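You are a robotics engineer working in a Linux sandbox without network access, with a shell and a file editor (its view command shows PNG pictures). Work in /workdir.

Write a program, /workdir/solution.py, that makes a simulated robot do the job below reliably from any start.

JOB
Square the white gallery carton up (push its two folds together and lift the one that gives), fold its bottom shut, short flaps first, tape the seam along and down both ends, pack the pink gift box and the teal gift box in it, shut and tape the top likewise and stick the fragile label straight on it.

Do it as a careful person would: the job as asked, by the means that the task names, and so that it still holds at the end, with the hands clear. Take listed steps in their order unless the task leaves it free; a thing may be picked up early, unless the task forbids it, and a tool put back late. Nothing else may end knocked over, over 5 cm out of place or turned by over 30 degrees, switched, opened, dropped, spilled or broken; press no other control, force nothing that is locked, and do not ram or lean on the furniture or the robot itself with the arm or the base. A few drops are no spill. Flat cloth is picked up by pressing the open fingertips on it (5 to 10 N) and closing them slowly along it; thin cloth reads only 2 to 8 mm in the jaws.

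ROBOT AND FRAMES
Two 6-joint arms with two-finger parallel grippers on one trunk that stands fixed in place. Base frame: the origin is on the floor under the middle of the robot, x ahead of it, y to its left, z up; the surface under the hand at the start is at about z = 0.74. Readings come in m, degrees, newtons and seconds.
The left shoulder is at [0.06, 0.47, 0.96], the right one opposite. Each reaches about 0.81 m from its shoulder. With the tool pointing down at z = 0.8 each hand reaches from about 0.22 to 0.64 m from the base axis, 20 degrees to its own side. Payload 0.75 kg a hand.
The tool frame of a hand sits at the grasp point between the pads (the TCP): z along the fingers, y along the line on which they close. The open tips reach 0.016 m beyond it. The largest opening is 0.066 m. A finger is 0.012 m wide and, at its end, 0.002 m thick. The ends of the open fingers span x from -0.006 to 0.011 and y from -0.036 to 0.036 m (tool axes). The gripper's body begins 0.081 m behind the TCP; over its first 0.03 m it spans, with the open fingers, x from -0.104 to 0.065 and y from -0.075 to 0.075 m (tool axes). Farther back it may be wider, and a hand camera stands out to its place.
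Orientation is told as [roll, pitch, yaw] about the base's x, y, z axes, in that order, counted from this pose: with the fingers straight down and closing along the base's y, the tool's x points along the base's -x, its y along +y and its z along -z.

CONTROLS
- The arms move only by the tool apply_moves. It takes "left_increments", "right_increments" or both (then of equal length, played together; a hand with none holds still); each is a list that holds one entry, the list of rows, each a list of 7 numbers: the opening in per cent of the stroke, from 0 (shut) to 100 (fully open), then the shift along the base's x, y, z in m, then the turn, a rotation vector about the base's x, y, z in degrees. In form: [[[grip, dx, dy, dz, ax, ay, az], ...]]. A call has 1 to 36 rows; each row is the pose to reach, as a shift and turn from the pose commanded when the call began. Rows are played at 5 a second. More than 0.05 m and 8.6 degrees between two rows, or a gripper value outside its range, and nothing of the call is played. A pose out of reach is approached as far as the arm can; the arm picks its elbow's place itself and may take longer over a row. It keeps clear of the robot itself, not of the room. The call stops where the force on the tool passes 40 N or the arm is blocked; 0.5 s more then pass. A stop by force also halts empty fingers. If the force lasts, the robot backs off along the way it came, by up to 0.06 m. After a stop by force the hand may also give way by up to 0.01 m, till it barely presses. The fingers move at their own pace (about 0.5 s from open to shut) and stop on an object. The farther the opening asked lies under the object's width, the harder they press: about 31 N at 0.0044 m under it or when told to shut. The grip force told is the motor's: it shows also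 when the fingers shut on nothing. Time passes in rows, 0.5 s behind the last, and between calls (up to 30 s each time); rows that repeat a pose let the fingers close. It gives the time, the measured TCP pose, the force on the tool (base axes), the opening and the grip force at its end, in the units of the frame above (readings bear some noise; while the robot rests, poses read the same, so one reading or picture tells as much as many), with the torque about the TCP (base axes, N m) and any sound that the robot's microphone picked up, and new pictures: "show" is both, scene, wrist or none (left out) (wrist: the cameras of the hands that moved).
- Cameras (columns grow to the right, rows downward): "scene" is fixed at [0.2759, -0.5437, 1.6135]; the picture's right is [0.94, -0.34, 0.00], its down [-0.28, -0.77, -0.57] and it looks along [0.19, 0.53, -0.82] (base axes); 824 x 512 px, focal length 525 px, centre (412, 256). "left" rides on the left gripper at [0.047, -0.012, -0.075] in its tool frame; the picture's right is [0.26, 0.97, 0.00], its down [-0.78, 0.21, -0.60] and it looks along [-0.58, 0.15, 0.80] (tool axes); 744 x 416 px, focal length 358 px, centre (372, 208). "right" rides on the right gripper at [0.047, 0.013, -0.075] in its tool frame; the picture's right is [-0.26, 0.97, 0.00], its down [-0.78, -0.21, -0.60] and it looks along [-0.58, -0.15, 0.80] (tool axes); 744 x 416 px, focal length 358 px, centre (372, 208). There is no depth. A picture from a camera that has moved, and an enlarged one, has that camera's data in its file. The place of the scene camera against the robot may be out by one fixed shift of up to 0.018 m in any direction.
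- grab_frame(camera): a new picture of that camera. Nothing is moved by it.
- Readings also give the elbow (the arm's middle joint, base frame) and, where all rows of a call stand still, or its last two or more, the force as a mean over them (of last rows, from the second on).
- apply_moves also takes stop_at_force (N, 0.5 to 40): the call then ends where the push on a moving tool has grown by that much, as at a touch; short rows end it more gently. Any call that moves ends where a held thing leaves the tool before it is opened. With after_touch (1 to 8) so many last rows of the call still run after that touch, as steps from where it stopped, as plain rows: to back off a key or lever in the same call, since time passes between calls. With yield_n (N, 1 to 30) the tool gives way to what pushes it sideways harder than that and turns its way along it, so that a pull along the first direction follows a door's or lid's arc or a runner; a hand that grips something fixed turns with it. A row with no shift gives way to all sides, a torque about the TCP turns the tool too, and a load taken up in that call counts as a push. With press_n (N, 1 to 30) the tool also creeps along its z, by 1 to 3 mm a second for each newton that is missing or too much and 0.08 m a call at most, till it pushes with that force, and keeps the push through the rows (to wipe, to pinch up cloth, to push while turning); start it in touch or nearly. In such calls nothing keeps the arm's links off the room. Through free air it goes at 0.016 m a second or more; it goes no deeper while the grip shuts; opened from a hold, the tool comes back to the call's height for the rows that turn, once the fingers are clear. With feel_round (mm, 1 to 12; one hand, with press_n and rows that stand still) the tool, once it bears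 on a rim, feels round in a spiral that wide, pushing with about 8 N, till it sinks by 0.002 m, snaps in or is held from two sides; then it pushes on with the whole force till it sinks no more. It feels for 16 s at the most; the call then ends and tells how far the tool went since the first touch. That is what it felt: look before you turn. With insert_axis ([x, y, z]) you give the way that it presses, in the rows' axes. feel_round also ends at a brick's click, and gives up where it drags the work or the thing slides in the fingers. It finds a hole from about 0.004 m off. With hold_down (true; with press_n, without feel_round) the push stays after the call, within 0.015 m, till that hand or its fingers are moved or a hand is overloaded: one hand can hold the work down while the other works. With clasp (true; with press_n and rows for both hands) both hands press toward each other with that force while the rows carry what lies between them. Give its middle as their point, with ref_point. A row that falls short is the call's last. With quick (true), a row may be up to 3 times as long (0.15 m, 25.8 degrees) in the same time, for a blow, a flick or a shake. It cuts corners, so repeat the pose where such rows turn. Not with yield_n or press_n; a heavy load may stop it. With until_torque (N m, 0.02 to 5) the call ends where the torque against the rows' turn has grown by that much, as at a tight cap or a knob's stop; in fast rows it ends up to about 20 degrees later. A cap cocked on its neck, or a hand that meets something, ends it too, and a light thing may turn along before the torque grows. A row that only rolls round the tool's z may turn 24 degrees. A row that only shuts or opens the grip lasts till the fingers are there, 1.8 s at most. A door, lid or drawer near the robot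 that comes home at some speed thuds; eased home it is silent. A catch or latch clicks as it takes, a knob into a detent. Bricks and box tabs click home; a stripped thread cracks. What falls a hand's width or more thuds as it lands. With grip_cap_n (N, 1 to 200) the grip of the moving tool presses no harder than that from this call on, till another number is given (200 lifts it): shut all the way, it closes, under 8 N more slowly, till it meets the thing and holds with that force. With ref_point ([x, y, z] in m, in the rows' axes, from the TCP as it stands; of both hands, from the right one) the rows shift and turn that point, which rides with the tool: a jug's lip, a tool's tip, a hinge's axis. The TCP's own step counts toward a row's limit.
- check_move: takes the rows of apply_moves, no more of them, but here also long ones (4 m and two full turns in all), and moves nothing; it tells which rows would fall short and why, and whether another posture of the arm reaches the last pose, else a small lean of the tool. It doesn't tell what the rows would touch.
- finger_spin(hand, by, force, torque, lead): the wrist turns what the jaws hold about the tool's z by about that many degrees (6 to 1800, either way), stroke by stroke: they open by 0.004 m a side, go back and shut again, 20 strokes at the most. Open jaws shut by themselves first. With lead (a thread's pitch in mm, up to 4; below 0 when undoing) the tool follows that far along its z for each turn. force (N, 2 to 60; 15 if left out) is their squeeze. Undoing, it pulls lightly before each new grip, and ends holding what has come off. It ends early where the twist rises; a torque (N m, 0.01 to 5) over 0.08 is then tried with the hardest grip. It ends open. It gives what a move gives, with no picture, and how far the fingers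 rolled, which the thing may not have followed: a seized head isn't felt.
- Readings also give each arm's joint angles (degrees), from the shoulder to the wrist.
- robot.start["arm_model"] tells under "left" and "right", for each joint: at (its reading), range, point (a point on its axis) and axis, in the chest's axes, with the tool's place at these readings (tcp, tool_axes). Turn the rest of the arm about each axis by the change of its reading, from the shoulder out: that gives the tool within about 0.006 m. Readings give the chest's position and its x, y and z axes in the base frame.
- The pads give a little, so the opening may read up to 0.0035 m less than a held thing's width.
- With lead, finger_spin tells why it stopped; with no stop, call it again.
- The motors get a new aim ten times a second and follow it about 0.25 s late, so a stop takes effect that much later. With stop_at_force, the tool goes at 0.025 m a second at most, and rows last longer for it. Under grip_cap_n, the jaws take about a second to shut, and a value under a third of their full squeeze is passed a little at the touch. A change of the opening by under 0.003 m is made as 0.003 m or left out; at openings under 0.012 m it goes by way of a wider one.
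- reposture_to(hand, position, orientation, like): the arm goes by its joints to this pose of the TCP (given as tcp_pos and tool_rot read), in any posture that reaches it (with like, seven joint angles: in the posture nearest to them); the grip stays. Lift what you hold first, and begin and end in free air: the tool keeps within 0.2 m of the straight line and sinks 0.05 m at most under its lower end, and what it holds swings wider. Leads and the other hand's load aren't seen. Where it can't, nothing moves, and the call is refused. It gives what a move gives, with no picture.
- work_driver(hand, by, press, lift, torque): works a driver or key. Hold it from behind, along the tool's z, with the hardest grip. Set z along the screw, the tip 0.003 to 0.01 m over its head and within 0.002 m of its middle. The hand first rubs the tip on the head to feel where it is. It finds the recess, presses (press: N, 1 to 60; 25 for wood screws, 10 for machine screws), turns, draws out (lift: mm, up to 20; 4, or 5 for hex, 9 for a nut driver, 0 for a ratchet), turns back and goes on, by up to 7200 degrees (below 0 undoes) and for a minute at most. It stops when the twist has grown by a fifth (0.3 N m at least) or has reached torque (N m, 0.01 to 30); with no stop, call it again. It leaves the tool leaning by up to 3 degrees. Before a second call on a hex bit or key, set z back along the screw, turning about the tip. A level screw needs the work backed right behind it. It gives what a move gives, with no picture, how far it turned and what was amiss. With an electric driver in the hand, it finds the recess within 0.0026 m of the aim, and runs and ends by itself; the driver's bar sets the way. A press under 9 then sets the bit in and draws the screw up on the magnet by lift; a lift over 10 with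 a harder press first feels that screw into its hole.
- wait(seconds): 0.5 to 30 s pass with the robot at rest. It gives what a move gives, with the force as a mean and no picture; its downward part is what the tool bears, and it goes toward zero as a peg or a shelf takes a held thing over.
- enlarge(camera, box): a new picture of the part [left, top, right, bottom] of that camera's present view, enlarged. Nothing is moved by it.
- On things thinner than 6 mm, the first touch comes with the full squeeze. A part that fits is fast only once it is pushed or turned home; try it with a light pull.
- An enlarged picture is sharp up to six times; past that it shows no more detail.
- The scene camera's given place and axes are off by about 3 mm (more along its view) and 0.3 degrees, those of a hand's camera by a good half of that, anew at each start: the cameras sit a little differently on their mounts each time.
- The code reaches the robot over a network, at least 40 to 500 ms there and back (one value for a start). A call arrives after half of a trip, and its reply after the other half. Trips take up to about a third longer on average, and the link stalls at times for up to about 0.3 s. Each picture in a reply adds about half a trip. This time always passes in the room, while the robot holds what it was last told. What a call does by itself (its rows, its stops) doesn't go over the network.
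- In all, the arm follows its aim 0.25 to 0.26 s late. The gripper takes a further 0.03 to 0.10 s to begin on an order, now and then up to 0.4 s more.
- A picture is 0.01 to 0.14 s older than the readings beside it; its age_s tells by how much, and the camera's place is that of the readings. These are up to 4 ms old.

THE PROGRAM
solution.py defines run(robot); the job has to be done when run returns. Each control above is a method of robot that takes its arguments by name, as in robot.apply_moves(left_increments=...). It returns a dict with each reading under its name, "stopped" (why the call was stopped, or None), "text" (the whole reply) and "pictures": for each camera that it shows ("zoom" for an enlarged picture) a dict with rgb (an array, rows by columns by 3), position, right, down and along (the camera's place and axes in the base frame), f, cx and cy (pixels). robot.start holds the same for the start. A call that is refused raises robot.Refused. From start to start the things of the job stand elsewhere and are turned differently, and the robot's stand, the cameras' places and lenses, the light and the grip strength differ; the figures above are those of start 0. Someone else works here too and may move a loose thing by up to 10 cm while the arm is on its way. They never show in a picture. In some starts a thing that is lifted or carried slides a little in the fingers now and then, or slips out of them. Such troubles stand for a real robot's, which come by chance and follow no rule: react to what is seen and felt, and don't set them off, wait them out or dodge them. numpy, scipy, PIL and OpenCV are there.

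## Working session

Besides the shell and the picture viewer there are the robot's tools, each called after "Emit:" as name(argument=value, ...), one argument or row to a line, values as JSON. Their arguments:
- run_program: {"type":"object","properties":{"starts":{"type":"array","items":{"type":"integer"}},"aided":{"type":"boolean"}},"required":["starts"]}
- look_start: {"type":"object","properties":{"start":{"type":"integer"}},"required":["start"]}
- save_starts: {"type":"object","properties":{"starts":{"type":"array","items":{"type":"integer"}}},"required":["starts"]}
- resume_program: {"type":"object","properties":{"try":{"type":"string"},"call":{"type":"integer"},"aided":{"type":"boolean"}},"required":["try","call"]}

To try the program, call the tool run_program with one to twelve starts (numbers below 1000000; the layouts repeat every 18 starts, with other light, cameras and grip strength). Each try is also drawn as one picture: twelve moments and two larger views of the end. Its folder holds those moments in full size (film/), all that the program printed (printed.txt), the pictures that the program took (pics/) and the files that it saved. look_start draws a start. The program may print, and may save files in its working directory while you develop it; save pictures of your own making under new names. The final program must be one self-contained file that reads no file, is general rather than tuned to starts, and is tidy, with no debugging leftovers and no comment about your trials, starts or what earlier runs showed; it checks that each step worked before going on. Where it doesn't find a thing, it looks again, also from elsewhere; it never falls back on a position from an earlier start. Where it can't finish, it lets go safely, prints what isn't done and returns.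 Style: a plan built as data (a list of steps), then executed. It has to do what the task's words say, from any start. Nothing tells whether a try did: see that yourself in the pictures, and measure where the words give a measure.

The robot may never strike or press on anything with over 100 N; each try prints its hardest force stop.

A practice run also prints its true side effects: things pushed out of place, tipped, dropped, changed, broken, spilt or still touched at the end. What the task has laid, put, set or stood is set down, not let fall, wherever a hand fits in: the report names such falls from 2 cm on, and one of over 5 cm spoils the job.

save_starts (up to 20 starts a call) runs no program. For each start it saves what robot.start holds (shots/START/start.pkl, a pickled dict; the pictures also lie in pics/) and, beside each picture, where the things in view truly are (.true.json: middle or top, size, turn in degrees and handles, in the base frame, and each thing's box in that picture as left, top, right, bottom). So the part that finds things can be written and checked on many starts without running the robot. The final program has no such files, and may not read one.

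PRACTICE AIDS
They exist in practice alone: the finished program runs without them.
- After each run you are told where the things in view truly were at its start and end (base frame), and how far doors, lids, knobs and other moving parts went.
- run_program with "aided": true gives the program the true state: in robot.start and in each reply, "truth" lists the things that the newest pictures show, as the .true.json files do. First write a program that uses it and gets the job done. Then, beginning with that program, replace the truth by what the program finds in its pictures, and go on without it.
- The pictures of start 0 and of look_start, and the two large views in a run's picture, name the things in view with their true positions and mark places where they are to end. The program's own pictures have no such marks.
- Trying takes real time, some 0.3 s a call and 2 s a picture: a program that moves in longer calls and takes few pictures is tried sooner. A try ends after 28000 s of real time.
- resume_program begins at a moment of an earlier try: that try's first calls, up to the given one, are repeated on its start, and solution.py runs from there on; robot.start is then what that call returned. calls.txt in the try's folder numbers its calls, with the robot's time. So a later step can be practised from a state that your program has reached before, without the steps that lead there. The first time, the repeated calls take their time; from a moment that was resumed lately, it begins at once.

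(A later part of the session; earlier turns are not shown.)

```bash
cd /workdir; cat src/c_view.py src/i_eyes.py src/n_tape.py
```

```text
# ----------------------------------------------------------------- cameras

CAMERA_PLACE = {'left': vec(0.047, -0.012, -0.075), 'right': vec(0.047, 0.013, -0.075)}


def ramp(x, zero, one):
    return np.clip((x - zero) / (one - zero), 0, 1)


# How well a tint (light, warm, green) agrees with each colour, from 0 to 1.
COLOURS = {
    'white': lambda light, warm, green: ramp(abs(warm), 0.28, 0.1) * ramp(abs(green), 0.14, 0.08) * ramp(light, -1.3, -0.9),
    'grey': lambda light, warm, green: ramp(warm, 0.25, 0.1) * ramp(abs(green), 0.14, 0.08),
    'pink': lambda light, warm, green: ramp(green, -0.05, -0.11) * ramp(warm, 0.85, 0.65) * ramp(light, -1.7, -1.3),
    'teal': lambda light, warm, green: ramp(green - warm, 0.13, 0.24) * ramp(light, -1.7, -1.3),
    'red': lambda light, warm, green: ramp(green, -0.1, -0.25) * ramp(warm, 0.1, 0.35),
    'tape': lambda light, warm, green: ramp(warm, 0.15, 0.35),
    'glowing': lambda light, warm, green: np.maximum(ramp(warm, 0.6, 0.9), ramp(green, -0.06, -0.16)),
}


class View:
    """A picture, with the camera's place as told and as it truly is."""

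    def __init__(self, picture, arm=None, q=None):
        self.rgb = np.asarray(picture['rgb'])[..., :3]
        self.f, self.centre = picture['f'], vec(picture['cx'], picture['cy']) - 0.5
        axes = np.column_stack([picture['right'], picture['down'], picture['along']])
        self.told = Frame(picture['position'], Rotation.from_matrix(axes).as_matrix())
        self.arm, self.q, self.frame = arm, q, self.told
        self.blockers = self.arms = None    # all boxes that stand in the way, and those of the robot
        self.cast = np.zeros(3)

    def camera(self, errors):
        """The camera's true frame, given the errors of its arm or, for the scene camera, its own."""
        if self.arm is None:
            return Frame(self.told.p + errors[:3] / 1000, spin(errors[3:]) @ self.told.R)
        mount = self.arm.nominal(self.q).inverse() @ self.told
        return self.arm.pose(self.q, errors) @ Frame(mount.p + errors[9:12] / 1000, spin(errors[12:]) @ mount.R)

    def project(self, points, frame=None):
        d = (frame or self.frame).local(points)
        return self.centre + self.f * d[..., :2] / np.maximum(d[..., 2:], 1e-3)

    def rays(self, pixels):
        u = (np.asarray(pixels, float) - self.centre) / self.f
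        return np.concatenate([u, np.ones_like(u[..., :1])], -1) @ self.frame.R.T

    def within(self, pixels):
        return ((pixels > 1) & (pixels < np.array(self.rgb.shape[1::-1]) - 2)).all(-1)

    def shows(self, points):
        return self.within(self.project(points)) & ~self.blockers.hide(self.frame.p, points)

    @cached_property
    def unhidden(self):
        rows, columns = np.mgrid[4:self.rgb.shape[0] + 4:8, 4:self.rgb.shape[1] + 4:8]
        rays = self.rays(np.stack([columns, rows], -1).reshape(-1, 2))
        return ~self.arms.hide(self.frame.p, self.frame.p + rays, 9).reshape(rows.shape)

    def open_at(self, pixels):
        """Whether these pixels lie in the picture and clear of the robot."""
        cells = np.clip(pixels // 8, 0, np.array(self.unhidden.shape[::-1]) - 1).astype(int)
        return self.within(pixels) & self.unhidden[cells[..., 1], cells[..., 0]]

    @cached_property
    def tints(self):
        """Per pixel: the logarithms of brightness, of red over blue and of green over both."""
        red, green, blue = cv2.split(np.log(cv2.GaussianBlur(self.rgb.astype(np.float32), (0, 0), 0.7) + 4))
        light = (red + green + blue) / 3
        return cv2.merge([light - np.percentile(light[::4, ::4], 92), red - blue, green - (red + blue) / 2])

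    def tint(self, pixels):
        """The tints at a grid of pixels, without the camera's colour cast."""
        if not pixels.size:
            return np.zeros(pixels.shape[:-1] + (3,))
        return cv2.remap(self.tints, pixels.astype(np.float32), None, cv2.INTER_LINEAR,
                         borderMode=cv2.BORDER_REPLICATE) - self.cast.astype(np.float32)

    def likeness(self, colour, pixels):
        return COLOURS[colour](*np.moveaxis(self.tint(pixels), -1, 0))


# ----------------------------------------------------------------- looking

RESTS = [vec(waist, lean, elbow, 0, 180 - lean - elbow, 0) for lean, elbow in ((-15, 125), (-25, 105))
         for waist in range(-50, 71, 20)]
ERROR_SPREAD = np.r_[[1, 1, 1, 3, 3, 4], [4] * 3, [2] * 3, [0.2] * 3]
SCENE_SPREAD = np.r_[[10] * 3, [0.4] * 3]
TABLE_GRID = grid((0.26, 0.72), (-0.74, 0.44), 0.008)
NEARBY = grid((-0.12, 0.12), (-0.12, 0.12), 0.008)


def looking(h, point, yaw, pitch, roll, distance):
    """The tool frame from which the hand's camera sees the point clear of the fingers."""
    gaze = unit(vec(-0.66, 0.1 if h == 'left' else -0.1, 0.75))
    return placed(point, aimed(yaw, pitch, roll), CAMERA_PLACE[h] + distance * gaze)


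class Eyes(Mover):
    """Takes pictures, and keeps the things' places and the robot's own errors up to date."""

    def __init__(self, robot):
        super().__init__(robot)
        self.held = {}     # hand: what it holds
        self.casts = {}    # each camera's colour cast
        self.overview = None    # a whole picture of the scene camera
        self.views = []         # those of the last glance

    def own_boxes(self, h, q=None):
        return arm_boxes(self.arms[h], self.q(h) if q is None else q, self.tool(h))

    def picture(self, camera, name=None, points=None):
        """A view for finding the named thing; the scene camera's is enlarged round the points."""
        picture = None
        if camera == 'scene' and points is not None:
            pixels, size = self.overview.project(points), np.array(self.overview.rgb.shape[1::-1])
            middle, half = (pixels.min(0) + pixels.max(0)) / 2, np.ptp(pixels, axis=0) / 2 + 0.05 * self.overview.f
            half = np.minimum(max(half / size) * size, size / 2)
            middle = np.clip(middle, half, size - half)
            box = np.r_[middle - half, middle + half].astype(int).tolist()
            picture = self.call('enlarge', camera='scene', box=box)['pictures']['zoom']
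        view = self.view(camera, picture)
        view.arms = Boxes.join([finger_boxes(self.width(h)).at(self.pose(h)) if h == camera else
                                arm_boxes(self.arms[h], self.q(h), hand_boxes(self.width(h))).grown(0.003)
                                for h in HANDS])
        view.blockers = Boxes.join([view.arms] + [thing.boxes() for other_name, thing in self.things.items()
                                                  if other_name not in (name, 'clutter')]
                                   + [load.at(self.pose(h)) for h, load in self.loads.items()
                                      if load is not None and self.held[h].name != name])
        view.cast = self.casts.get(camera, np.zeros(3))
        return view

    def clear_view(self, points, hands=HANDS):
        """Takes out of the scene camera's way whichever of these arms hides the points."""
        points = points[::max(1, len(points) // 150)]
        for h in hands:
            def hidden(q):
                return self.own_boxes(h, q).grown(0.01).hide(self.overview.frame.p, points).mean()
            if hidden(self.goal[h]) > 0.06:
                self.rest(h, hidden)

    def rest(self, h, cost=lambda q: 0):
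        rests = np.array(RESTS)
        free = rests[arm_boxes(self.arms[h], rests, self.tool(h)).gaps(self.surroundings(h), 0.04) > 0.03]
        if not len(free):
            raise Trouble(f'there is no place for the {h} arm to wait')
        self.travel(h, min(free, key=lambda q: cost(q) + abs(q[0] - min(self.goal[h][0], 10)) / 3000))

    def lookouts(self, h, point, distances, facing, within):
        """Joint angles from which the hand's camera sees the point from about this side, the handiest first."""
        def a_look(*option):
            return [looking(h, point, *option)]

        options = [(yaw, pitch, roll, distance) for distance in distances for roll in (0, 60, -60, 120, -120, 180)
                   for pitch in (0, -20, 25, 50) for yaw in range(-90, 91, 30)]
        options = [o for o in options if unit(a_look(*o)[0](CAMERA_PLACE[h]) - point) @ facing >= cosd(within)]
        ranking = self.choose(h, a_look, options, skip=0)
        return [q[0] for score, _, q in ranking if score > 0.6 * ranking[0][0]]

    def point_camera(self, h, point, distance, facing=Z, within=45):
        self.travel(h, self.lookouts(h, point, [distance], facing, within)[0], STROKE if self.loads[h] is None else None)
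        self.call('wait', seconds=0.5)

    def look(self, h, name, *where):
        self.point_camera(h, *where)
        return self.picture(h, name)

    def sight(self, view, carton, spread, reaches):
        """The outline of the flat carton in a view whose camera may be out by this much, or None."""
        middle = carton.frame.p + grid((-0.08, 0.08), (-0.12, 0.12), 0.01)
        middle = middle[view.shows(middle)]
        if len(middle) < 30:
            return None
        view.cast = view.cast + np.median(view.tint(view.project(middle)[None])[0], 0) * vec(0, 1, 1)
        fit = Fit(lambda p: carton.at(carton.frame.turned(spin(p[:3]), view.frame.p) + p[3:]),
                  np.repeat(spread, 3), [view], reaches)
        return fit.outlines[0] if fit.borne > SURE else None

    def adjust(self, carton, outlines):
        """Finds the errors of arms and cameras, and the carton's place, that explain its outlines."""
        spread = np.r_[ERROR_SPREAD, ERROR_SPREAD, SCENE_SPREAD, 0.02, 0.02, 3]
        points = carton.frame.local(carton.edges()[0])

        def parts(x):
            x = x * spread
            return {'left': x[:15], 'right': x[15:30], None: x[30:36]}, carton.moved(*x[36:])

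        def misses(x):
            errors, moved = parts(x)
            offsets = [o.offsets(moved.frame(points), o.view.camera(errors[o.view.arm and o.view.arm.name]))[o.sharp]
                       * np.sqrt(20 / o.sharp.sum()) / 0.0004 for o in outlines]
            return np.concatenate(offsets + [x])

        solution = least_squares(misses, np.zeros(len(spread)), loss='soft_l1', f_scale=3)
        errors, moved = parts(solution.x)
        for h in HANDS:
            self.arms[h].errors = errors[h]
        self.scene_errors = errors[None]
        self.overview.frame = self.overview.camera(self.scene_errors)
        return moved

    def calibrate(self):
        """Looks at the flat carton from all sides with all cameras. Tells whether it lay still meanwhile."""
        carton, outlines = self.things['carton'], []

        def from_above():
            self.clear_view(carton.edges()[0])
            return self.sight(self.picture('scene', 'carton', carton.edges()[0]), carton, (0.4, 0.012), (0.03, 0.012, 0.005))

        first = from_above()
        for h in HANDS:
            postures = np.array(self.lookouts(h, carton.frame.p + Y * 0.05 * self.arms[h].side, (0.3, 0.23, 0.38), Z, 58))
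            visited, good = [], []
            while len(good) < 6 and len(visited) < 12:
                apart = np.min([np.linalg.norm((postures - q) * vec(2, 1.5, 1.5, 1, 1.5, 0.8), axis=1)
                                for q in visited], axis=0) if visited else -np.arange(len(postures))
                visited.append(postures[np.argmax(apart)])
                self.travel(h, visited[-1], STROKE)
                self.call('wait', seconds=0.6)
                outline = self.sight(self.picture(h, 'carton'), carton, (4, 0.008), (0.07, 0.03, 0.012, 0.005, 0.003))
                if outline is not None:
                    good.append(outline)
            if len(good) < 5:
                return False
            self.casts[h] = np.median([o.view.cast for o in good], 0)
            outlines += good
            self.rest(h)
        last = from_above()
        if first is None or last is None:
            return False
        common, i, j = np.intersect1d(first.index, last.index, return_indices=True)
        if np.median(np.linalg.norm(first.points[i] - last.points[j], axis=1)) > 0.004:
            return False
        self.casts['scene'] = last.view.cast
        self.things['carton'] = self.adjust(carton, outlines + [first, last])
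        return True

    def find_flat_carton(self):
        table = grid((0.3, 0.7), (-0.45, 0.35), 0.02) + Z * TABLE_TOP
        self.clear_view(table)
        view = self.picture('scene', 'carton')
        table = table[view.shows(table)]
        wood = np.median(view.tint(view.project(table)[None])[0], 0)
        view.cast = self.casts['scene'] = view.cast + (wood - vec(0, 0.33, 0.04)) * vec(0, 1, 1)
        guesses = locate([flat_carton().moved(0, 0, turn) for turn in range(-30, 31, 6)], [view], TABLE_GRID, 2)
        fit = max((Fit(lambda p: guess.moved(*p), Thing.spread, [view]) for guess in guesses),
                  key=lambda fit: fit.merit, default=None)
        if fit is None or fit.borne < 0.5:
            raise Trouble('the flat carton was not found')
        self.things['carton'] = carton = fit.thing
        behind = np.arange(carton.frame.p[0] + 0.15, 0.95, 0.005)
        strips = np.stack(np.broadcast_arrays(behind[:, None], carton.frame.p[1] + np.linspace(-0.2, 0.2, 41), TABLE_TOP), -1)
        white = view.likeness('white', view.project(strips)).mean(1) > 0.25
        self.things.setdefault('board', Thing(Frame(vec(behind[np.argmax(np.r_[white[:-1], True])], 0, TABLE_TOP)), BOARD_SHAPE))

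    def match(self, thing, views):
        """The best fit of the thing at its known place or, failing that, anywhere near it."""
        fit = Fit(thing.varied, thing.spread, views)
        if fit.sure() and fit.borne > 0.88:
            return fit
        guesses = locate([thing.moved(0, 0, turn) for turn in range(-40, 41, 8)], views, NEARBY, 3)
        return max([fit, best_fit(guesses, views) or fit], key=lambda f: f.merit + 0.05 * (f is fit))

    def adopt(self, name, views):
        fit = self.match(self.things[name], views)
        if fit.sure():
            self.things[name] = fit.thing
        return fit.sure()

    def glance(self, name, *hands):
        """Tells whether the thing is found with the scene camera and those of these hands, which stay put."""
        points, cameras = self.things[name].edges()[0], hands
        if self.overview.within(self.overview.project(points)).mean() > 0.5:
            self.clear_view(points, [h for h in HANDS if h not in hands])
            cameras = 'scene', *hands
        self.views = [self.picture(camera, name, points) for camera in cameras]
        return bool(cameras) and self.adopt(name, self.views)

    def see(self, name):
        """Finds a thing anew: with the arms out of the way, else from the nearer hand, else all over the table."""
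        if not self.glance(name):
            middle = self.things[name].edges()[0].mean(0)
            h = HANDS[int(middle[1] < -0.1)]
            views = []
            if h not in self.held:
                with contextlib.suppress(NoPosture):
                    views.append(self.look(h, name, middle, 0.33))
                    self.rest(h)
            if not views or not self.adopt(name, views):
                self.search(name, self.things[name])
        return self.things[name]

    def search(self, name, thing):
        """Looks for a thing all over the table, with the scene camera and then with those of the hands."""
        table = TABLE_GRID + Z * TABLE_TOP
        guesses = [thing.moved(0, 0, turn) for turn in range(-thing.period // 2, thing.period // 2, 10)]
        guesses = [guess.at(guess.frame - guess.frame.p * vec(1, 1, 0)) for guess in guesses]
        for camera, y in (('scene', 0), ('right', -0.5), ('left', 0.2), ('right', -0.2), ('left', 0)):
            if camera == 'scene':
                self.clear_view(table)
                view = self.picture('scene', name, table)
            else:
                view = self.look(camera, name, vec(0.47, y, TABLE_TOP), 0.36)
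                self.rest(camera)
            fit = best_fit(locate(guesses, [view], TABLE_GRID), [view])
            if fit and fit.sure():
                self.things[name] = fit.thing
                return
        raise Trouble(f'the {name} was not found')


# ------------------------------------------------------------------- taping

GUN_GRIP = vec(-0.042, -0.017, 0)
GUN_SLANTS = [(lean, pitch) for lean in (0, 7, -7) for pitch in (35, 44, 27, 19, 10)]    # of the hand that takes it
GUN_SUNK = Frame(GUN_GRIP, aimed(0, 54, 180))    # lifted, the gun sinks till its handle meets the hand
GUN_TWISTED = 0.0255    # the opening of the fingers
TRAILING = 18    # with this lean the roller follows the hand like a caster
GUN_PARKED = -0.54    # no farther left than this, it is clear of the carton's way
OVER_END, OVER_TOP = LENGTH / 2 + CARD + ROLLER_RADIUS, LID + ROLLER_RADIUS    # the roller's axis, in touch


class Taping(Folding):
    """Runs a strip up the far end wall, along the seam and down the near end wall."""

    def __init__(self, robot):
        super().__init__(robot)
        self.gun_home = None
        self.strips = {'bottom': 0, 'top': 0}    # each further strip is pressed on harder

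    def take_gun(self):
        def taking_the_gun(lean, pitch):
            grip = self.things['gun'].frame @ Frame(GUN_GRIP, rx(lean) @ aimed(0, pitch, 180))
            return [backed(grip, 0.07), grip, grip + Z * 0.06, grip + Z * 0.15]

        path = taking_the_gun(*self.close_in('gun', Way('right', taking_the_gun, GUN_SLANTS, STROKE))[0])
        self.gun_home = self.gun_home or self.things['gun'].frame
        self.go('right', path[1], 0.015)
        self.settle('right')
        self.take('right', 'gun', (0.016, 0.025), 16)
        self.go('right', path[2:], 0.012)
        self.go('right', 0.0, hold=2, options={'grip_cap_n': FULL_GRIP})
        self.hold('right', 'gun', self.held['right'].thing, GUN_SUNK)

    def see_gun(self):
        """Measures how the gun sits in the hand."""
        _, gun, grip = self.held['right']
        points, pose = self.carried('right').edges()[0], self.pose('right')
        views = [self.picture(camera, 'gun', points) for camera in ('scene', 'left')]
        for swing in (0, -10, 10, -20):
            fit = Fit(lambda p: gun.at(pose @ Frame(p[:3], spin(p[3:] + Y * swing)) @ grip.inverse()),
                      (0.005, 0.001, 0.005, 1, 5, 1), views)
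            if fit.borne > 0.6:
                return self.hold('right', 'gun', gun, fit.thing.frame.inverse() @ pose)
        raise Trouble('the gun was not seen in the hand')

    def lay_gun(self, place):
        """The nose touches down first, and the handle turns level in the fingers."""
        def laying_the_gun(lean, pitch):
            grip = place @ Frame(self.held['right'].grip.p * vec(1, 1, 0), rx(lean) @ aimed(0, pitch, 180))
            return [grip + Z * 0.15, grip + Z * 0.06, grip + Z * 0.002, backed(grip, 0.07)]

        path = laying_the_gun(*self.approach('right', laying_the_gun, GUN_SLANTS, None, ('table',)))
        self.go('right', path[1:3], 0.008, hold=2, options={'grip_cap_n': 16})
        self.release('right', STROKE, place)
        self.go('right', path[3])

    def gun_is_home(self):
        return self.see('gun').frame.near(self.gun_home, 0.025, 12)

    def return_gun(self):
        self.take_gun()
        self.lay_gun(self.gun_home)

    def is_taped(self):
        """Each short piece of the strip has to show in some view; the tape's gloss can hide it from one."""
        if not self.strips[self.end]:
            return False
        frame = self.see('carton').level()
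        pieces = ([frame @ Frame(vec(x, 0, LID)) for x in np.linspace(-0.094, 0.094, 12)]
                  + [frame @ Frame(vec(way * (LENGTH / 2 + CARD), 0, z), ry(90 * way))
                     for way in (-1, 1) for z in (0.008, 0.025, 0.041)])
        points = np.array([piece(grid((-0.003, 0.003), (-0.015, 0.015), 0.006)) for piece in pieces])
        taped = np.zeros(len(pieces), bool)
        for camera, way in (('scene', 0), ('right', -1), ('left', 1)):
            if camera == 'scene':
                self.clear_view(points.reshape(-1, 3))
                view = self.picture(camera, 'carton', points.reshape(-1, 3))
            else:
                view = self.look(camera, 'carton', frame(0.08 * way, 0, 0.04), 0.24, frame.R @ unit(Z + X * way), 20)
                self.rest(camera)
            facing = np.array([unit(view.frame.p - piece.p) @ piece.R[:, 2] > 0.35 for piece in pieces])
            shown = view.shows(points.reshape(-1, 3)).reshape(points.shape[:2])
            taped |= facing & ((shown * view.likeness('tape', view.project(points))).mean(1) > 0.7)
            print('tape', camera, ''.join('#' if t else '.' for t in taped))
            if taped[:12].sum() < 4:
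                self.least_fold(LONG)
                break
        return taped.all()

    def tape(self):
        def hold(roll, pitch, height=0.0):
            frame = self.things['carton'].frame
            return placed(frame(0.066, 0, LID + height), frame.R @ aimed(180, pitch, roll), TIP)

        def holding_the_flaps(*option):
            return [hold(*option, height) for height in (0.075, 0.03, 0)]

        self.take_gun()
        self.rest('right')
        where, = self.close_in('carton', Way('left', holding_the_flaps, [
            (roll, pitch) for pitch in (45, 55) for roll in (0, 180)], STROKE))
        self.go('left', [hold(*where, 0.04), hold(*where, 0.015)], 0.005)
        self.press('left', hold(*where), -Z * 14)
        if abs(self.things['carton'].frame.local(self.pose('left')(TIP))[2] - LID) > 0.008:
            raise Trouble('the long flaps are not held down')
        self.expect_flaps({side: 90 for side in LONG})
        self.glance('carton', 'left')
        self.strips[self.end] += 1
        for leg in (self.tape_far_wall, self.tape_seam, self.tape_near_wall):
            leg(min(1.5, 0.8 + 0.2 * self.strips[self.end]))
        self.lift_off('left', 0.06)
        self.rest('left')
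        home = self.gun_home
        self.lay_gun(home + Y * min(0, GUN_PARKED - home.p[1]) if self.end == 'bottom' else home)

    def nose(self, x, z, lean, twist=0, force=Z * 0):
        """The hand that has the gun's roller at this place of the carton, pushing with this force.
        The gun leans toward the near end; under load it twists in the fingers."""
        frame, grip = self.things['carton'].level(), self.held['right'].grip
        gun = placed(vec(x, 0, z), ry(lean) @ np.column_stack([-Z, -X, Y]), GUN_ROLLER)
        hand = frame @ gun @ grip.turned(rz(-twist), grip.p)
        return self.pressing('right', hand, frame.R @ force, grip.local(GUN_ROLLER)) if force.any() else hand

    def roll(self, *frames):
        """Moves the gun in short pieces; the fingers are forced open if it catches."""
        for frame in frames:
            self.go('right', frame, 0.004, turn=3)
            if self.width('right') > GUN_TWISTED:
                raise Trouble('the gun has caught on the carton')

    def hover(self, *place):
        """Brings the roller exactly to a place in the air."""
        self.see_gun()
        self.roll(self.nose(*place))
        self.settle('right')

    def steepest(self, path, leans):
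        """The first of these leans at which the right hand follows the path with ease."""
        ranking = self.choose('right', path, [(lean,) for lean in leans], None, ('carton', 'left'), free_start=False)
        return max((lean for score, (lean,), _ in ranking if score > min(0.4, 0.9 * ranking[0][0])), key=abs)

    def tape_far_wall(self, push):
        def starting_the_strip(lean):
            return [self.nose(-OVER_END - 0.025, 0.025, lean), self.nose(-OVER_END - 0.006, 0.002, lean),
                    self.nose(-OVER_END, 0.05, lean, 4), self.nose(-0.1, OVER_TOP, 0), self.nose(0, OVER_TOP, TRAILING)]

        lean = self.steepest(starting_the_strip, range(-58, -39, 3))
        self.approach('right', starting_the_strip, [(lean,)], None, ('carton', 'left'))
        self.hover(-OVER_END - 0.006, 0.002, lean)
        self.roll(*[self.nose(-OVER_END, z, lean, 4, X * 7 * push) for z in (0.002, 0.026, 0.05)])
        self.roll(self.nose(-OVER_END - 0.002, 0.058, lean, 4), self.nose(-OVER_END, OVER_TOP + 0.012, -25, 2),
                  self.nose(-0.1, OVER_TOP + 0.014, TRAILING))

    def tape_seam(self, push):
        """Halfway, the tape holds the flaps, and the left hand makes way."""
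        def along(*xs):
            self.roll(*[self.nose(x, top, TRAILING, 0, -Z * 10 * push) for x in xs])

        self.hover(-0.094, OVER_TOP + 0.006, TRAILING)
        self.roll(self.nose(-0.094, OVER_TOP - 0.008, TRAILING))
        roller = self.things['carton'].level().local(self.pose('right')(self.held['right'].grip.local(GUN_ROLLER)))
        top = np.clip(roller[2], OVER_TOP - 0.008, OVER_TOP + 0.004)
        along(-0.096, -0.07, -0.038, -0.005)
        steady = self.make_way()
        along(0.03, 0.065, 0.098)
        self.roll(self.nose(0.098, top + 0.01, 35))
        self.go('left', [steady + Z * 0.02, steady + Z * 0.005], 0.01)
        self.press('left', steady, -Z * 14)

    def make_way(self):
        """Takes the left hand aside, and gives the pose in which it can steady the carton later on."""
        frame = self.things['carton'].level()

        def steadying_the_carton(x, y, yaw, pitch, roll):
            steady = placed(frame(x, y, LID), frame.R @ aimed(yaw, pitch, roll), TIP)
            return [steady + Z * 0.03, steady]

        def waiting(aside, height):
            return [steady + Z * height - frame.R[:, 1] * aside]

        rest = [self.nose(*place) for place in ((0.096, OVER_TOP, TRAILING), (OVER_END, 0.05, 55), (OVER_END, 0, 55), (OVER_END, 0, 35))]
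        swept = [self.own_boxes('right', q) for q in self.arms['right'].follow([self.aim('right')] + rest, self.goal['right'])]
        self.go('left', [self.pose('left') + frame.R @ vec(x, 0, z) for x, z in ((0, 0.005), (0.02, 0.025))], 0.01)
        with self.keeping_clear(swept[1:]):
            _, where, _ = self.choose('left', steadying_the_carton, [
                (x, y, yaw, pitch, roll) for y in (-0.03, -0.04) for x in (0, -0.025) for yaw in (100, 115, 130, 145)
                for pitch in (45, 60) for roll in (0, 180, 90, -90)], 0.0, ('carton', 'right'), free_start=False)[0]
        steady = steadying_the_carton(*where)[1]
        self.approach('left', waiting, [(aside, height) for aside in (0.04, 0.06, 0.08) for height in (0.03, 0.06)], 0.0)
        return steady

    def tape_near_wall(self, push):
        """At the end the gun tips back onto its blade."""
        def ending_the_strip(lean):
            return [self.nose(OVER_END + 0.008, z, lean) for z in (OVER_TOP + 0.008, 0)]

        lean = self.steepest(ending_the_strip, range(75, 53, -3))
        self.roll(self.nose(0.105, OVER_TOP + 0.008, lean), self.nose(OVER_END + 0.008, OVER_TOP, lean))
        self.hover(OVER_END + 0.006, 0.048, lean)
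        self.roll(self.nose(OVER_END - 0.003, 0.041, lean))
        self.roll(*[self.nose(OVER_END, z, lean, twist, -X * 8 * push) for z, twist in ((0.037, 0), (0.02, -2), (0.002, -2))])
        self.roll(*[self.nose(OVER_END, 0.002, angle, 0, -X * 2) for angle in (lean, 35)])
        self.go('right', [self.nose(OVER_END + 0.03, 0.002, 30), self.nose(OVER_END + 0.03, 0.12, 20)], 0.01)
```

```bash
cd /workdir; cat src/a_geom.py src/d_rig.py src/f_mover.py src/j_hands.py src/p_job.py
```

```text
import contextlib
import copy
import itertools
import re
from collections import namedtuple
from functools import cached_property

import cv2
import numpy as np
from scipy.ndimage import map_coordinates
from scipy.optimize import least_squares
from scipy.spatial.transform import Rotation

# ---------------------------------------------------------------- geometry

X, Y, Z = np.eye(3)
DOWN = np.diag([-1.0, 1.0, -1.0])    # tool axes with the fingers straight down


class Trouble(Exception):
    """A step could not be done or did not work."""


class Slipped(Trouble):
    """A held thing has left the hand."""


class NoPosture(Trouble):
    """A hand cannot follow any of the paths offered."""


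def vec(*values):
    return np.array(values, float)


def unit(v):
    v = np.asarray(v, float)
    return v / np.linalg.norm(v, axis=-1, keepdims=True)


def about(axis, degrees):
    """Rotation matrices about a coordinate axis, for one angle or many."""
    a = np.radians(degrees)
    m = np.zeros(np.shape(a) + (3, 3))
    i, j = (axis + 1) % 3, (axis + 2) % 3
    m[..., axis, axis] = 1
    m[..., i, i] = m[..., j, j] = np.cos(a)
    m[..., j, i] = np.sin(a)
    m[..., i, j] = -np.sin(a)
    return m


def rx(degrees):
    return about(0, degrees)


def ry(degrees):
    return about(1, degrees)


def rz(degrees):
    return about(2, degrees)


def spin(rotvec):
    return Rotation.from_rotvec(rotvec, degrees=True).as_matrix()


def rotvec(matrix):
    return Rotation.from_matrix(matrix).as_rotvec(degrees=True)


def angle_between(a, b):
    return np.linalg.norm(rotvec(b @ a.T))


def blend(a, b, t):
    return spin(t * rotvec(b @ a.T)) @ a


def wrap(degrees, period=360):
    return (degrees + period / 2) % period - period / 2


def cosd(degrees):
    return np.cos(np.radians(degrees))


def sind(degrees):
    return np.sin(np.radians(degrees))


def heading(v):
    return np.degrees(np.arctan2(v[1], v[0]))


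def aimed(yaw, pitch=0.0, roll=0.0):
    """Tool axes with the fingers raised by pitch from straight down toward yaw."""
    return rz(yaw) @ ry(-pitch) @ DOWN @ rz(roll)


def tool_axes(along, closing):
    """Tool axes from the way the fingers point and the line on which they close."""
    z = unit(along)
    y = unit(closing - z * np.dot(closing, z))
    return np.column_stack([np.cross(y, z), y, z])


class Frame:
    """A place and axes; calling it maps its own coordinates to the parent's."""

    def __init__(self, p, R=np.eye(3)):
        self.p, self.R = np.array(p, float), np.array(R, float)

    def __call__(self, *point):
        return self.p + np.asarray(point[0] if len(point) == 1 else point, float) @ self.R.T

    def __matmul__(self, other):
        return Frame(self(other.p), self.R @ other.R)

    def __add__(self, shift):
        return Frame(self.p + shift, self.R)

    def __sub__(self, shift):
        return Frame(self.p - shift, self.R)

    def local(self, points):
        return (np.asarray(points, float) - self.p) @ self.R

    def inverse(self):
        return Frame(-self.p @ self.R, self.R.T)

    def turned(self, R, pivot):
        return Frame(pivot + R @ (self.p - pivot), R @ self.R)

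    def near(self, other, distance, degrees):
        return np.linalg.norm(self.p - other.p) < distance and angle_between(self.R, other.R) < degrees

    def toward(self, other, t):
        return Frame(self.p + (other.p - self.p) * t, blend(self.R, other.R, t))


def placed(point, R, tool_point):
    """The tool frame with axes R that has its own tool_point at point."""
    return Frame(point - R @ tool_point, R)


# ------------------------------------------------------------------ motion

class Drive:
    """How far each joint's order has to lead it against sag and friction; learnt on the way."""

    def __init__(self):
        self.up, self.down = JOINT_FRICTION.copy(), -JOINT_FRICTION
        self.way = np.zeros(6)         # the way each joint last went, from -1 to 1
        self.learnt_at = np.full(6, 999.0)

    def order(self, q, way):
        return q - joint_sag(q) + (1 + way) / 2 * self.up + (1 - way) / 2 * self.down

    def learn(self, q, miss):
        miss = 0.6 * np.clip(miss, -1.5, 1.5) * (np.abs(self.way) > 0.8)
        elsewhere = np.abs(q - self.learnt_at).max() > 8
        self.up += miss * ((self.way > 0) | elsewhere)
        self.down += miss * ((self.way < 0) | elsewhere)
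        middle, half = (self.up + self.down) / 2, (self.up - self.down) / 2
        half = np.clip(half, 0.4 * JOINT_FRICTION, 1.8 * JOINT_FRICTION)
        self.up, self.down, self.learnt_at = middle + half, middle - half, q


class Rig:
    """Moves the hands to true poses."""

    def __init__(self, robot):
        self.robot, self.reading = robot, dict(robot.start)
        self.arms = {h: Arm(h) for h in HANDS}
        self.drives = {h: Drive() for h in HANDS}
        self.goal = {h: self.q(h) for h in HANDS}         # joint readings aimed at
        self.command = {h: self.read_pose(h) for h in HANDS}    # what the robot was last told
        self.adrift = set(HANDS)                          # hands whose command is known only roughly
        self.opening = {h: STROKE for h in HANDS}
        self.loads = {h: None for h in HANDS}             # boxes that ride on a tool, in its axes
        self.scene_errors = np.zeros(6)

    def call(self, name, **arguments):
        try:
            reply = getattr(self.robot, name)(**arguments)
        except self.robot.Refused as refusal:
            raise Trouble(f'{name} was refused: {refusal}')
        self.reading.update(reply)
        return reply

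    def read_pose(self, h):
        R = Rotation.from_euler('xyz', self.reading[h + '_tool_rot'], degrees=True).as_matrix()
        return Frame(self.reading[h + '_tcp_pos'], R @ DOWN)

    def q(self, h):
        """The joint readings, refined by the tool pose, which is told more finely."""
        coarse = np.delete(np.array(self.reading[h + '_joint angles'], float), 2)
        pose = self.read_pose(h)
        fine = self.arms[h].solve_nominal(pose.p, pose.R)
        return next((q for q in (fine, flipped(fine)) if np.abs(q - coarse).max() < 0.5), coarse)

    def pose(self, h):
        return self.arms[h].pose(self.q(h))

    def aim(self, h):
        return self.arms[h].pose(self.goal[h])

    def force(self, h):
        return np.array(self.reading[h + '_ft_force'], float)

    def pressing(self, h, frame, force, point=TIP):
        """The pose to aim at so that the hand, stopped at frame, pushes with this force."""
        arm = self.arms[h]
        q = min(arm.solve([frame])[:, 0], key=lambda q: np.abs(wrap(q - self.goal[h])).sum())
        if not np.isfinite(q).all():
            raise Trouble(f'the {h} hand cannot reach {frame.p.round(3)}')
        return arm.pose(q + arm.give(q, point) @ force)

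    def effort(self, h, point=TIP):
        """The force with which this point of the hand pushes, from how far the joints lag."""
        q = self.q(h)
        weight = 1 / (JOINT_FRICTION + 0.2)
        return np.linalg.lstsq(self.arms[h].give(q, point) * weight[:, None], (self.goal[h] - q) * weight)[0]

    def width(self, h):
        return self.reading[h + '_gripper_width']

    def view(self, camera, picture=None):
        picture = picture or self.call('grab_frame', camera=camera)['pictures'][camera]
        view = View(picture) if camera == 'scene' else View(picture, self.arms[camera], self.q(camera))
        view.frame = view.camera(self.scene_errors if camera == 'scene' else self.arms[camera].errors)
        return view

    def repose(self, h, q):
        """Goes to joint readings by an absolute order, after which the command is known exactly.
        Tells whether the robot took the order."""
        pose = self.arms[h].nominal(q - joint_sag(q))
        rpy = Rotation.from_matrix(pose.R @ DOWN).as_euler('xyz', degrees=True)
        try:
            self.call('reposture_to', hand=h, position=pose.p.tolist(), orientation=rpy.tolist(),
                      like=np.insert(q, 2, 0).tolist())
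        except Trouble:
            return False
        self.command[h], self.goal[h], self.drives[h].way = pose, q, np.zeros(6)
        self.adrift.discard(h)
        return True

    def orders(self, tracks):
        """Rows of {hand: (ordered pose, opening, joint angles, way)}, each short enough to be played."""
        last = {h: (self.command[h], self.opening[h], self.goal[h], self.drives[h].way) for h in tracks}
        rows = []
        for i in range(len(next(iter(tracks.values()))[0])):
            row = {}
            for h, (joints, openings) in tracks.items():
                step, way = joints[i] - last[h][2], last[h][3]
                way = way + (np.sign(step) - way) * (1 - np.exp(-(step / 0.03) ** 2))
                row[h] = self.arms[h].nominal(self.drives[h].order(joints[i], way)), openings[i], joints[i], way
            n = 1 + int(max(max(np.linalg.norm(row[h][0].p - last[h][0].p) / 0.049,
                                angle_between(row[h][0].R, last[h][0].R) / 8.4) for h in row))
            rows += [{h: (last[h][0].toward(row[h][0], k / n), *row[h][1:]) for h in row} for k in range(1, n + 1)]
            last = row
        return rows

    def play(self, tracks, hold=0, **options):
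        """Plays {hand: (rows of joint angles, openings)}, then stands for hold rows."""
        rows = self.orders(tracks)
        rows += rows[-1:] * hold
        while rows:
            part = rows[:-(-len(rows) // -(-len(rows) // 36))]
            increments = {h + '_increments': [[[float(np.clip(100 * row[h][1] / STROKE, 0, 100)),
                                                *(row[h][0].p - self.command[h].p).tolist(),
                                                *rotvec(row[h][0].R @ self.command[h].R.T).tolist()] for row in part]]
                          for h in tracks}
            reply = self.call('apply_moves', **increments, **options)
            stopped = reply['stopped']
            self.adrift |= {h for h in HANDS if stopped or f'{h} hand out of reach' in reply['text']}
            if not stopped:
                for h in tracks:
                    self.command[h], self.opening[h], self.goal[h], self.drives[h].way = part[-1][h]
                rows = rows[len(part):]
                continue
            found = re.search(r'row (\d+)', stopped)
            played = int(np.clip(int(found.group(1)), 1, len(part))) if found else 1
            for h in tracks:
                self.opening[h], self.goal[h], self.drives[h].way = part[played - 1][h][1], self.q(h), np.zeros(6)
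                self.command[h] = self.arms[h].nominal(self.goal[h] - joint_sag(self.goal[h]))
            if 'left the tool' not in stopped:
                raise Trouble(f'the move was stopped: {stopped}')
            for h in tracks:
                if self.loads[h] is not None and self.call('wait', seconds=1.5)[h + '_gripper_width'] < 0.015:
                    raise Slipped(stopped)
            rows = rows[played:]    # nothing is lost: a flap has slipped free, or the load has only shifted
            if rows:
                rows = self.orders({h: ([row[h][2] for row in rows], [row[h][1] for row in rows]) for h in tracks})

    def move(self, step=0.03, turn=5.5, hold=0, options=None, **paths):
        """Moves one hand or both along straight pieces. A waypoint is a Frame,
        an opening, or both as a pair; the hands reach their n-th waypoints together."""
        paths = {h: w if isinstance(w, list) else [w] for h, w in paths.items()}
        now = {h: (self.aim(h), self.opening[h]) for h in paths}
        frames, openings = {h: [now[h][0]] for h in paths}, {h: [] for h in paths}
        for i in range(max(map(len, paths.values()))):
            then = {}
            for h, path in paths.items():
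                w = path[min(i, len(path) - 1)]
                then[h] = w if isinstance(w, tuple) else (w, now[h][1]) if isinstance(w, Frame) else (now[h][0], w)
            n = max(1, *(int(np.ceil(max(np.linalg.norm(then[h][0].p - now[h][0].p) / step,
                                         angle_between(now[h][0].R, then[h][0].R) / turn) - 1e-6)) for h in paths))
            for h in paths:
                for t in np.arange(1, n + 1) / n:
                    frames[h].append(now[h][0].toward(then[h][0], t))
                    openings[h].append(now[h][1] + (then[h][1] - now[h][1]) * t)
            now = then
        tracks = {h: (self.arms[h].follow(frames[h], self.goal[h])[1:], openings[h]) for h in paths}
        self.play(tracks, hold, **(options or {}))

    def sweep(self, h, corners, opening=None):
        """Follows straight pieces in joint space. Rows cannot take the wrist through its straight posture."""
        arm, rows, q = self.arms[h], [], self.goal[h]
        for corner in corners:
            line = q + (corner - q) * np.linspace(0, 1, 41)[:, None]
            _, _, p, R = arm.chain(line)
            cost = np.max([np.linalg.norm(np.diff(p, axis=0), axis=1) / 0.034,
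                           np.linalg.norm(rotvec(R[1:] @ R[:-1].transpose(0, 2, 1)), axis=1) / 6.0,
                           np.abs(np.diff(line, axis=0)).max(1) / 8.0], axis=0) + 1e-9
            total = np.r_[0, np.cumsum(cost)]
            n = int(np.ceil(total[-1]))
            rows += [q + (corner - q) * np.interp(total[-1] * (k + 1) / n, total, np.linspace(0, 1, 41))
                     for k in range(n)]
            q = corner
        opening = self.opening[h] if opening is None else opening
        for straight, run in itertools.groupby(range(len(rows)), lambda i: abs(rows[i][4]) < 8):
            run = list(run)
            if not (straight and self.repose(h, rows[min(run[-1] + 1, len(rows) - 1)])):
                self.play({h: ([rows[i] for i in run], [opening] * len(run))})

    def settle(self, *hands, within=0.001, tries=3):
        """Removes what is left of the tracking error, in free air."""
        for _ in range(tries):
            tracks = {}
            for h in hands:
                q, goal = self.q(h), self.goal[h]
                if np.abs(self.aim(h)(TIP) - self.pose(h)(TIP)).max() > within:
                    self.drives[h].learn(q, goal - q)
                    tracks[h] = [goal], [self.opening[h]]
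                    self.goal[h] = np.where(np.abs(goal - q) > JOINT_PLAY, q, goal)
            if not tracks:
                return
            self.play(tracks)

class Mover(Rig):
    """Finds postures and ways for the hands among the things on the table."""

    def __init__(self, robot):
        super().__init__(robot)
        self.things = {}    # what stands on the table, by name

    def tool(self, h, opening=None, skip=0):
        hand = hand_boxes(self.opening[h] if opening is None else opening, skip)
        return hand if self.loads[h] is None else Boxes.join([hand, self.loads[h]])

    def surroundings(self, h, ignore=()):
        parts = [TRUNK] + [thing.boxes() for name, thing in self.things.items() if name not in ignore]
        if 'table' not in ignore:
            parts.append(TABLE)
        if other(h) not in ignore:
            parts.append(arm_boxes(self.arms[other(h)], self.goal[other(h)], self.tool(other(h))))
        return Boxes.join(parts)

    @contextlib.contextmanager
    def keeping_clear(self, parts):
        """Plans made meanwhile also avoid these boxes."""
        self.things['reserved'] = Thing(Frame(Z * 0), Boxes.join(parts))
        try:
            yield
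        finally:
            del self.things['reserved']

    def rate(self, h, frames, tool, around):
        """The better wrist posture for a path, as (score, joints); a score under 0 rules it out."""
        best = -np.inf, None
        for q in self.arms[h].solve(frames):
            if not leeway(q).min() > 1:
                continue
            swing = np.abs(np.diff(q[:, 3], prepend=q[0, 3]))[np.abs(q[:, 4]) < 20].max(initial=0)
            ease = min(leeway(q).min() / 12, (np.abs(q[[0, -1], 4]).min() - 8) / 15, (q[:, 2].min() - 22) / 22,
                       (45 - swing) / 30)
            if ease < 0:
                continue
            score = min(1, ease, arm_boxes(self.arms[h], q, tool).gaps(around, 0.02).min() / 0.015)
            score *= 1 - np.abs(q[0] - self.goal[h]).sum() / 4000
            if score > best[0]:
                best = score, q
        return best

    def choose(self, h, path, options, opening=None, ignore=(), skip=2, free_start=True):
        """Ranks the options as (score, option, joints). Each path(*option) has to begin in free air;
        later on, the ignored things and the fingers' first skip slices don't count."""
        tool, around = self.tool(h, opening, skip), self.surroundings(h, ignore)
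        whole, everything = self.tool(h, opening), self.surroundings(h) if free_start else around
        rated = []
        for i, option in enumerate(options):
            score, q = self.rate(h, path(*option), tool, around)
            if score > 0 and arm_boxes(self.arms[h], q[:1], whole).gaps(everything, 0.01)[0] > 0.001:
                rated.append((score * (1 - 0.15 * i / len(options)), option, q))
        if not rated:
            raise NoPosture(f'the {h} hand has no posture for {path.__name__.replace("_", " ")}')
        return sorted(rated, key=lambda r: -r[0])

    def travel(self, h, q, opening=None):
        """Goes to these joint readings round whatever is in the way."""
        if h in self.adrift:
            self.repose(h, self.q(h))
        if opening is not None and opening < self.opening[h]:
            self.move(**{h: opening})
        tool, around = self.tool(h, opening), self.surroundings(h)
        if np.abs(q - self.goal[h]).max() > 0.01:
            route = find_route(self.goal[h], q, lambda rows: arm_boxes(self.arms[h], rows, tool).gaps(around, 0.02))
            self.sweep(h, route, opening)
        if h in self.adrift or np.abs(self.q(h) - q).max() > 10:
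            self.repose(h, q)
        if opening is not None and opening != self.opening[h]:
            self.move(**{h: opening})

    def approach(self, h, path, options, opening=None, ignore=(), skip=2):
        """Goes to the beginning of the best path, and gives its option."""
        _, option, q = self.choose(h, path, options, opening, ignore, skip)[0]
        self.travel(h, q[0], opening)
        return option

    def room(self, name, frames, thing=None):
        """The least gap between the thing at these frames and the other things."""
        others = [TRUNK] + [one.boxes() for other_name, one in self.things.items() if other_name != name]
        shape = (thing or self.things[name]).own_shape()
        return shape.carried(np.array([f.p for f in frames]), np.array([f.R for f in frames])).gaps(Boxes.join(others)).min()
# ---------------------------------------------------------------- handling

Held = namedtuple('Held', 'name thing grip')    # grip: the tool's frame in the thing's
Way = namedtuple('Way', 'hand path options opening ignore', defaults=((),))    # as for Mover.choose
LEAD, TRAIL = vec(0.0005, 0, 0.017), vec(0.01, 0, 0.017)    # the two corners of a finger's end
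FULL_GRIP = 200


def backed(frame, distance):
    return frame - frame.R[:, 2] * distance


def touching(point, R):
    """The tool frame that has the lowest corner of its shut fingers at the point."""
    return placed(point, R, min((corner + Y * y for corner in (LEAD, TRAIL) for y in (-0.002, 0.002)), key=lambda c: R[2] @ c))


class Hands(Eyes):
    """Takes hold of things and lets them go."""

    def go(self, h, path, step=0.02, **pace):
        self.move(step, **pace, **{h: path})

    def close_in(self, name, *ways):
        """Takes the hands to the beginnings of their best paths to a thing and looks again from there,
        till the thing has stayed in its place. Gives the paths' options."""
        hands, doubted = [way.hand for way in ways], False
        for _ in range(5):
            chosen = [self.approach(h, path, options() if callable(options) else options, opening, (name, *ignore))
                      for h, path, options, opening, ignore in ways]
            self.settle(*hands, tries=1)
            if not self.glance(name, *hands) and not doubted:
                doubted = self.see(name)
                continue
            starts = {way.hand: way.path(*option)[0] for way, option in zip(ways, chosen)}
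            if all(starts[h].near(self.aim(h), 0.015, 8) for h in hands):
                self.move(0.02, **starts)
                self.settle(*hands)
                return chosen
        raise Trouble(f'the {name} does not stay in its place')

    def take(self, h, name, widths, force=FULL_GRIP):
        """Shuts the fingers on a thing, which has to read between these widths."""
        self.go(h, 0.0, hold=3 if force == FULL_GRIP else 5, options={'grip_cap_n': force})
        if not widths[0] <= self.width(h) <= widths[1]:
            raise Trouble(f'the {name} is not properly in the {h} hand')
        thing = self.things.pop(name)
        self.hold(h, name, thing, thing.frame.inverse() @ self.aim(h))

    def hold(self, h, name, thing, grip):
        self.held[h], self.loads[h] = Held(name, thing, grip), thing.own_shape().at(grip.inverse())

    def carried(self, h):
        """The thing in this hand, where it is now."""
        return self.held[h].thing.at(self.aim(h) @ self.held[h].grip.inverse())

    def release(self, h, opening, place=None):
        """Opens the fingers; the thing is then expected at this place, or on the table under the hand."""
        thing = self.carried(h)
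        self.things[self.held.pop(h).name] = thing.at(place) if place else thing.on_table()
        self.loads[h] = None
        self.go(h, opening, hold=2)

    def put_down(self, h, place):
        def setting_it_down():
            return [frame + Z * 0.05, frame]

        frame = place @ self.held[h].grip
        self.approach(h, setting_it_down, [()], None, ('table',))
        self.go(h, frame + Z * 0.002, 0.008, hold=2)
        self.release(h, STROKE, place)
        self.go(h, backed(frame, 0.07))

    def tip_height(self, h):
        """How far the shut fingers end above the table."""
        pose = self.pose(h)
        return pose.p[2] - touching(Z * TABLE_TOP, pose.R).p[2]

    def press(self, h, frame, force):
        self.go(h, self.pressing(h, frame, force), 0.005, hold=1)

    def lift_off(self, h, height=0.05):
        """Takes a pressing hand straight up from where it truly is."""
        frame = self.pose(h)
        self.go(h, [frame + Z * 0.005, frame + Z * height], 0.01)

    def withdraw(self, h):
        """Gets the hand clear of whatever it is near, and takes it to its place of rest."""
        now, tool, around = self.pose(h), self.tool(h), self.surroundings(h)
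        if self.own_boxes(h, self.q(h)[None]).gaps(around)[0] < 0.008:
            back, best = -now.R[:, 2], (-np.inf, None)
            for way in (back, Z, unit(back + Z), unit(back * vec(1, 1, 0) + Z * 0.1)):
                frames = [now + way * distance for distance in np.linspace(0, 0.1, 11)]
                try:
                    q = self.arms[h].follow(frames, self.q(h))
                except Trouble:
                    continue
                best = max(best, (arm_boxes(self.arms[h], q, tool).gaps(around, 0.01).sum(), frames), key=lambda b: b[0])
            if best[1]:
                self.go(h, [now, best[1][-1]], 0.012)
        self.rest(h)


# ------------------------------------------------------------------ the job

class Job(Packing):
    def __init__(self, robot):
        super().__init__(robot)
        self.calibrated = False
        self.things['clutter'] = Thing(Frame(Z * TABLE_TOP), CLUTTER_SHAPE)

    def is_calibrated(self):
        return self.calibrated

    def get_bearings(self):
        self.overview = self.view('scene', self.robot.start['pictures']['scene'])
        self.find_flat_carton()
        self.calibrated = self.calibrate()

    def all_found(self):
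        return 'clutter' not in self.things

    def find_things(self):
        wanted = {name: Thing(Frame(Z * TABLE_TOP), GIFT_SHAPE, name.split()[0], GIFT_LID, 180) for name in GIFTS}
        wanted['gun'] = Gun(Frame(Z * 0)).on_table()
        wanted['feeder'] = Thing(Frame(Z * 0), FEEDER_SHAPE, 'grey').on_table()
        for name, thing in wanted.items():
            if name not in self.things:
                self.search(name, thing)
        del self.things['clutter']

    def recover(self, trouble=None):
        """Gets the hands clear and sets down what they hold, except the label while there is hope for it."""
        for h in HANDS:
            if h in self.held and isinstance(trouble, Slipped):
                self.release(h, self.opening[h])
            elif h in self.held and self.held[h].name == 'carton':
                self.go(h, self.aim(h) - Z * (self.carried(h).boxes().lowest() - TABLE_TOP), 0.008)
                self.release(h, 0.03)
        for h in HANDS:
            self.withdraw(h)
        for h, held in list(self.held.items()):
            if held.name == 'gun':
                self.lay_gun(held.thing.frame)
            elif held.name != 'label' or trouble is None:
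                self.put_down(h, held.thing.frame)
            self.rest(h)

    def achieve(self, step):
        """Checks, acts and checks again, till the step's aim is met or its attempts are used up."""
        for attempt in range(step.attempts + 1):
            try:
                if step.check(self, *step.arguments):
                    return True
                if attempt < step.attempts:
                    step.act(self, *step.arguments)
                    for h in HANDS:
                        self.withdraw(h)
            except Trouble as trouble:
                print(f'{step.what}: {trouble}')
                with contextlib.suppress(Trouble):
                    self.recover(trouble)
        return False


Step = namedtuple('Step', 'what check act arguments attempts', defaults=((), 4))


def shutting(end):
    return [Step(f'stand the carton with its {end} up', Job.stands, Job.stand, (end, FOLDING_PLACE), 6),
            Step(f'fold the short flaps of the {end}', Job.short_flaps_shut, Job.fold_short_flaps, (), 6),
            Step(f'fold the long flaps of the {end}', Job.long_flaps_folded, Job.fold_long_flaps),
            Step(f'tape the {end}', Job.is_taped, Job.tape)]


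PLAN = [Step('find the carton and calibrate on it', Job.is_calibrated, Job.get_bearings),
        Step('find the other things', Job.all_found, Job.find_things),
        Step('square the carton up', Job.is_square, Job.square_up, (), 10),
        *shutting('bottom'),
        Step('turn the carton over', Job.stands, Job.stand, ('top', FILLING_PLACE), 8),
        *[Step(f'pack the {name}', Job.is_packed, Job.pack, (name,), 8) for name in GIFTS],
        *shutting('top'),
        Step('put the gun back', Job.gun_is_home, Job.return_gun),
        Step('stick the label on', Job.is_labelled, Job.stick_label)]


def run(robot):
    job = Job(robot)
    for i, step in enumerate(PLAN):
        if not job.achieve(step):
            with contextlib.suppress(Trouble):
                job.recover()
            print('Not done: ' + '; '.join(later.what for later in PLAN[i:]))
            return
    print('The carton is packed, taped and labelled.')
```

```bash
cd /workdir; cat dev/evalg.py dev/plan.py dev/mk; ls runs | tail -20; grep -n "def \|^class " src/e_space.py src/b_arm.py
```

```text
"evalg.py runs...: see_gun on saved pictures, from the plain prior"
exec(open('/workdir/dev/lib.py').read())
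ims=[]
for run in [a for a in sys.argv[1:] if a[0].isdigit()]:
    D=[d for d in saved(run,None,'gun') if 'gun' not in d['things'] and 'red tape gun' in d['truth']]
    for a,b in zip(D[::2],D[1::2]):
        g=Dev.__new__(Dev); g.held={}; g.loads={}; gun=Gun(Frame(Z*0)); g.hold('right','gun',gun,GUN_SUNK); g.truth=b['truth']; g.n=b['n']
        pose=a['pose']['right']; g.pose=g.aim=lambda h:pose; g.picture=lambda c,*x:{'scene':a,'left':b}[c]['view']
        fits=[]; F=Fit
        class Fit2(F):
            def __init__(s,*x,**k): super().__init__(*x,**k); fits.append(s)
        Fit=Fit2
        try: Taping.see_gun(g)
        except Trouble as t: _print('   ',t)
        Fit=F; G=pose@g.held['right'].grip.inverse(); T=true_gun(g); C=a['things']['carton']
        try: gauge=(C.frame.p-true_carton(a['truth']).frame.p)*vec(1,1,0)
        except Exception: gauge=0*Z
        f=max(fits,key=lambda f:f.borne)
        _print(run,b['n'],f'b{f.borne:.2f}','roller error',mm((G(GUN_ROLLER)-T(GUN_ROLLER)-gauge)@T.R),'turn',rotvec(G.R.T@T.R).round(1),'gauge',mm(gauge)[:2])
        if str(b['n']) in os.environ.get('SHOW','').split(): ims+=[judged(d['view'],f,0.8) for d in (a,b)]
if ims: show(ims,2)
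def experiment(g):
    g.troubles=0
    for i,step in enumerate(PLAN):
        if i<getattr(g,'step',0): continue
        if i>=globals().get('UNTIL',99): break
        g.step=i
        def check(g,*a,step=step):
            g.save(); print(f"== {i} {step.what} @{g.n} t{g.reading['time']:.1f}"); return getattr(g,step.check.__name__)(*a)
        if not g.achieve(step._replace(check=check,act=getattr(Dev,step.act.__name__))): print('FAILED'); return
        g.step=i+1
    print('finished',g.reading['time'])
#!/bin/bash
# mk file [settings...] : builds solution.py with the dev layer; e.g. mk dev/plan.py "RESUME=('078',120)" UNTIL=5
cd /workdir; cat src/[a-y]_*.py dev/dev3.py $1 > solution.py; shift
for a in "$@"; do echo "$a" >> solution.py; done
python3 -m py_compile solution.py && echo built
093_start6
094_start6
095_start6
096_start6
097_start6
098_start6
099_start0
099_start1
099_start13
099_start3
100_start1
101_start1
102_start0
102_start1
102_start13
102_start2
102_start3
102_start4
103_start3
104_start4
src/e_space.py:4:class Boxes:
src/e_space.py:7:    def __init__(self, middle, axes, half):
src/e_space.py:11:    def spanning(*spans):
src/e_space.py:17:    def join(parts):
src/e_space.py:21:    def carried(self, p, R):
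src/e_space.py:25:    def at(self, frame):
src/e_space.py:28:    def grown(self, margin):
src/e_space.py:31:    def lowest(self):
src/e_space.py:34:    def edges(self, spacing):
src/e_space.py:45:    def entries(self, eye, points):
src/e_space.py:54:    def hide(self, eye, points, beyond=1.0):
src/e_space.py:58:    def gaps(self, other, most=0.05):
src/e_space.py:90:def finger_boxes(opening, skip=0):
src/e_space.py:96:def hand_boxes(opening, skip=0):
src/e_space.py:100:def link_boxes(a, b, radius):
src/e_space.py:108:def arm_boxes(arm, q, tool):
src/e_space.py:116:def find_route(start, goal, gaps, margin=0.015):
src/e_space.py:124:    def free(a, b):
src/b_arm.py:15:def other(hand):
src/b_arm.py:19:def fingertip(side, opening=STROKE):
src/b_arm.py:24:def joint_sag(q):
src/b_arm.py:28:class Arm:
src/b_arm.py:31:    def __init__(self, name):
src/b_arm.py:37:    def chain(self, q):
src/b_arm.py:47:    def nominal(self, q):
src/b_arm.py:50:    def pose(self, q, errors=None):
src/b_arm.py:54:    def give(self, q, point):
src/b_arm.py:59:    def solve_nominal(self, p, R):
src/b_arm.py:77:    def solve(self, frames):
src/b_arm.py:90:    def follow(self, frames, start):
src/b_arm.py:101:def flipped(q):
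src/b_arm.py:106:def leeway(q):
```

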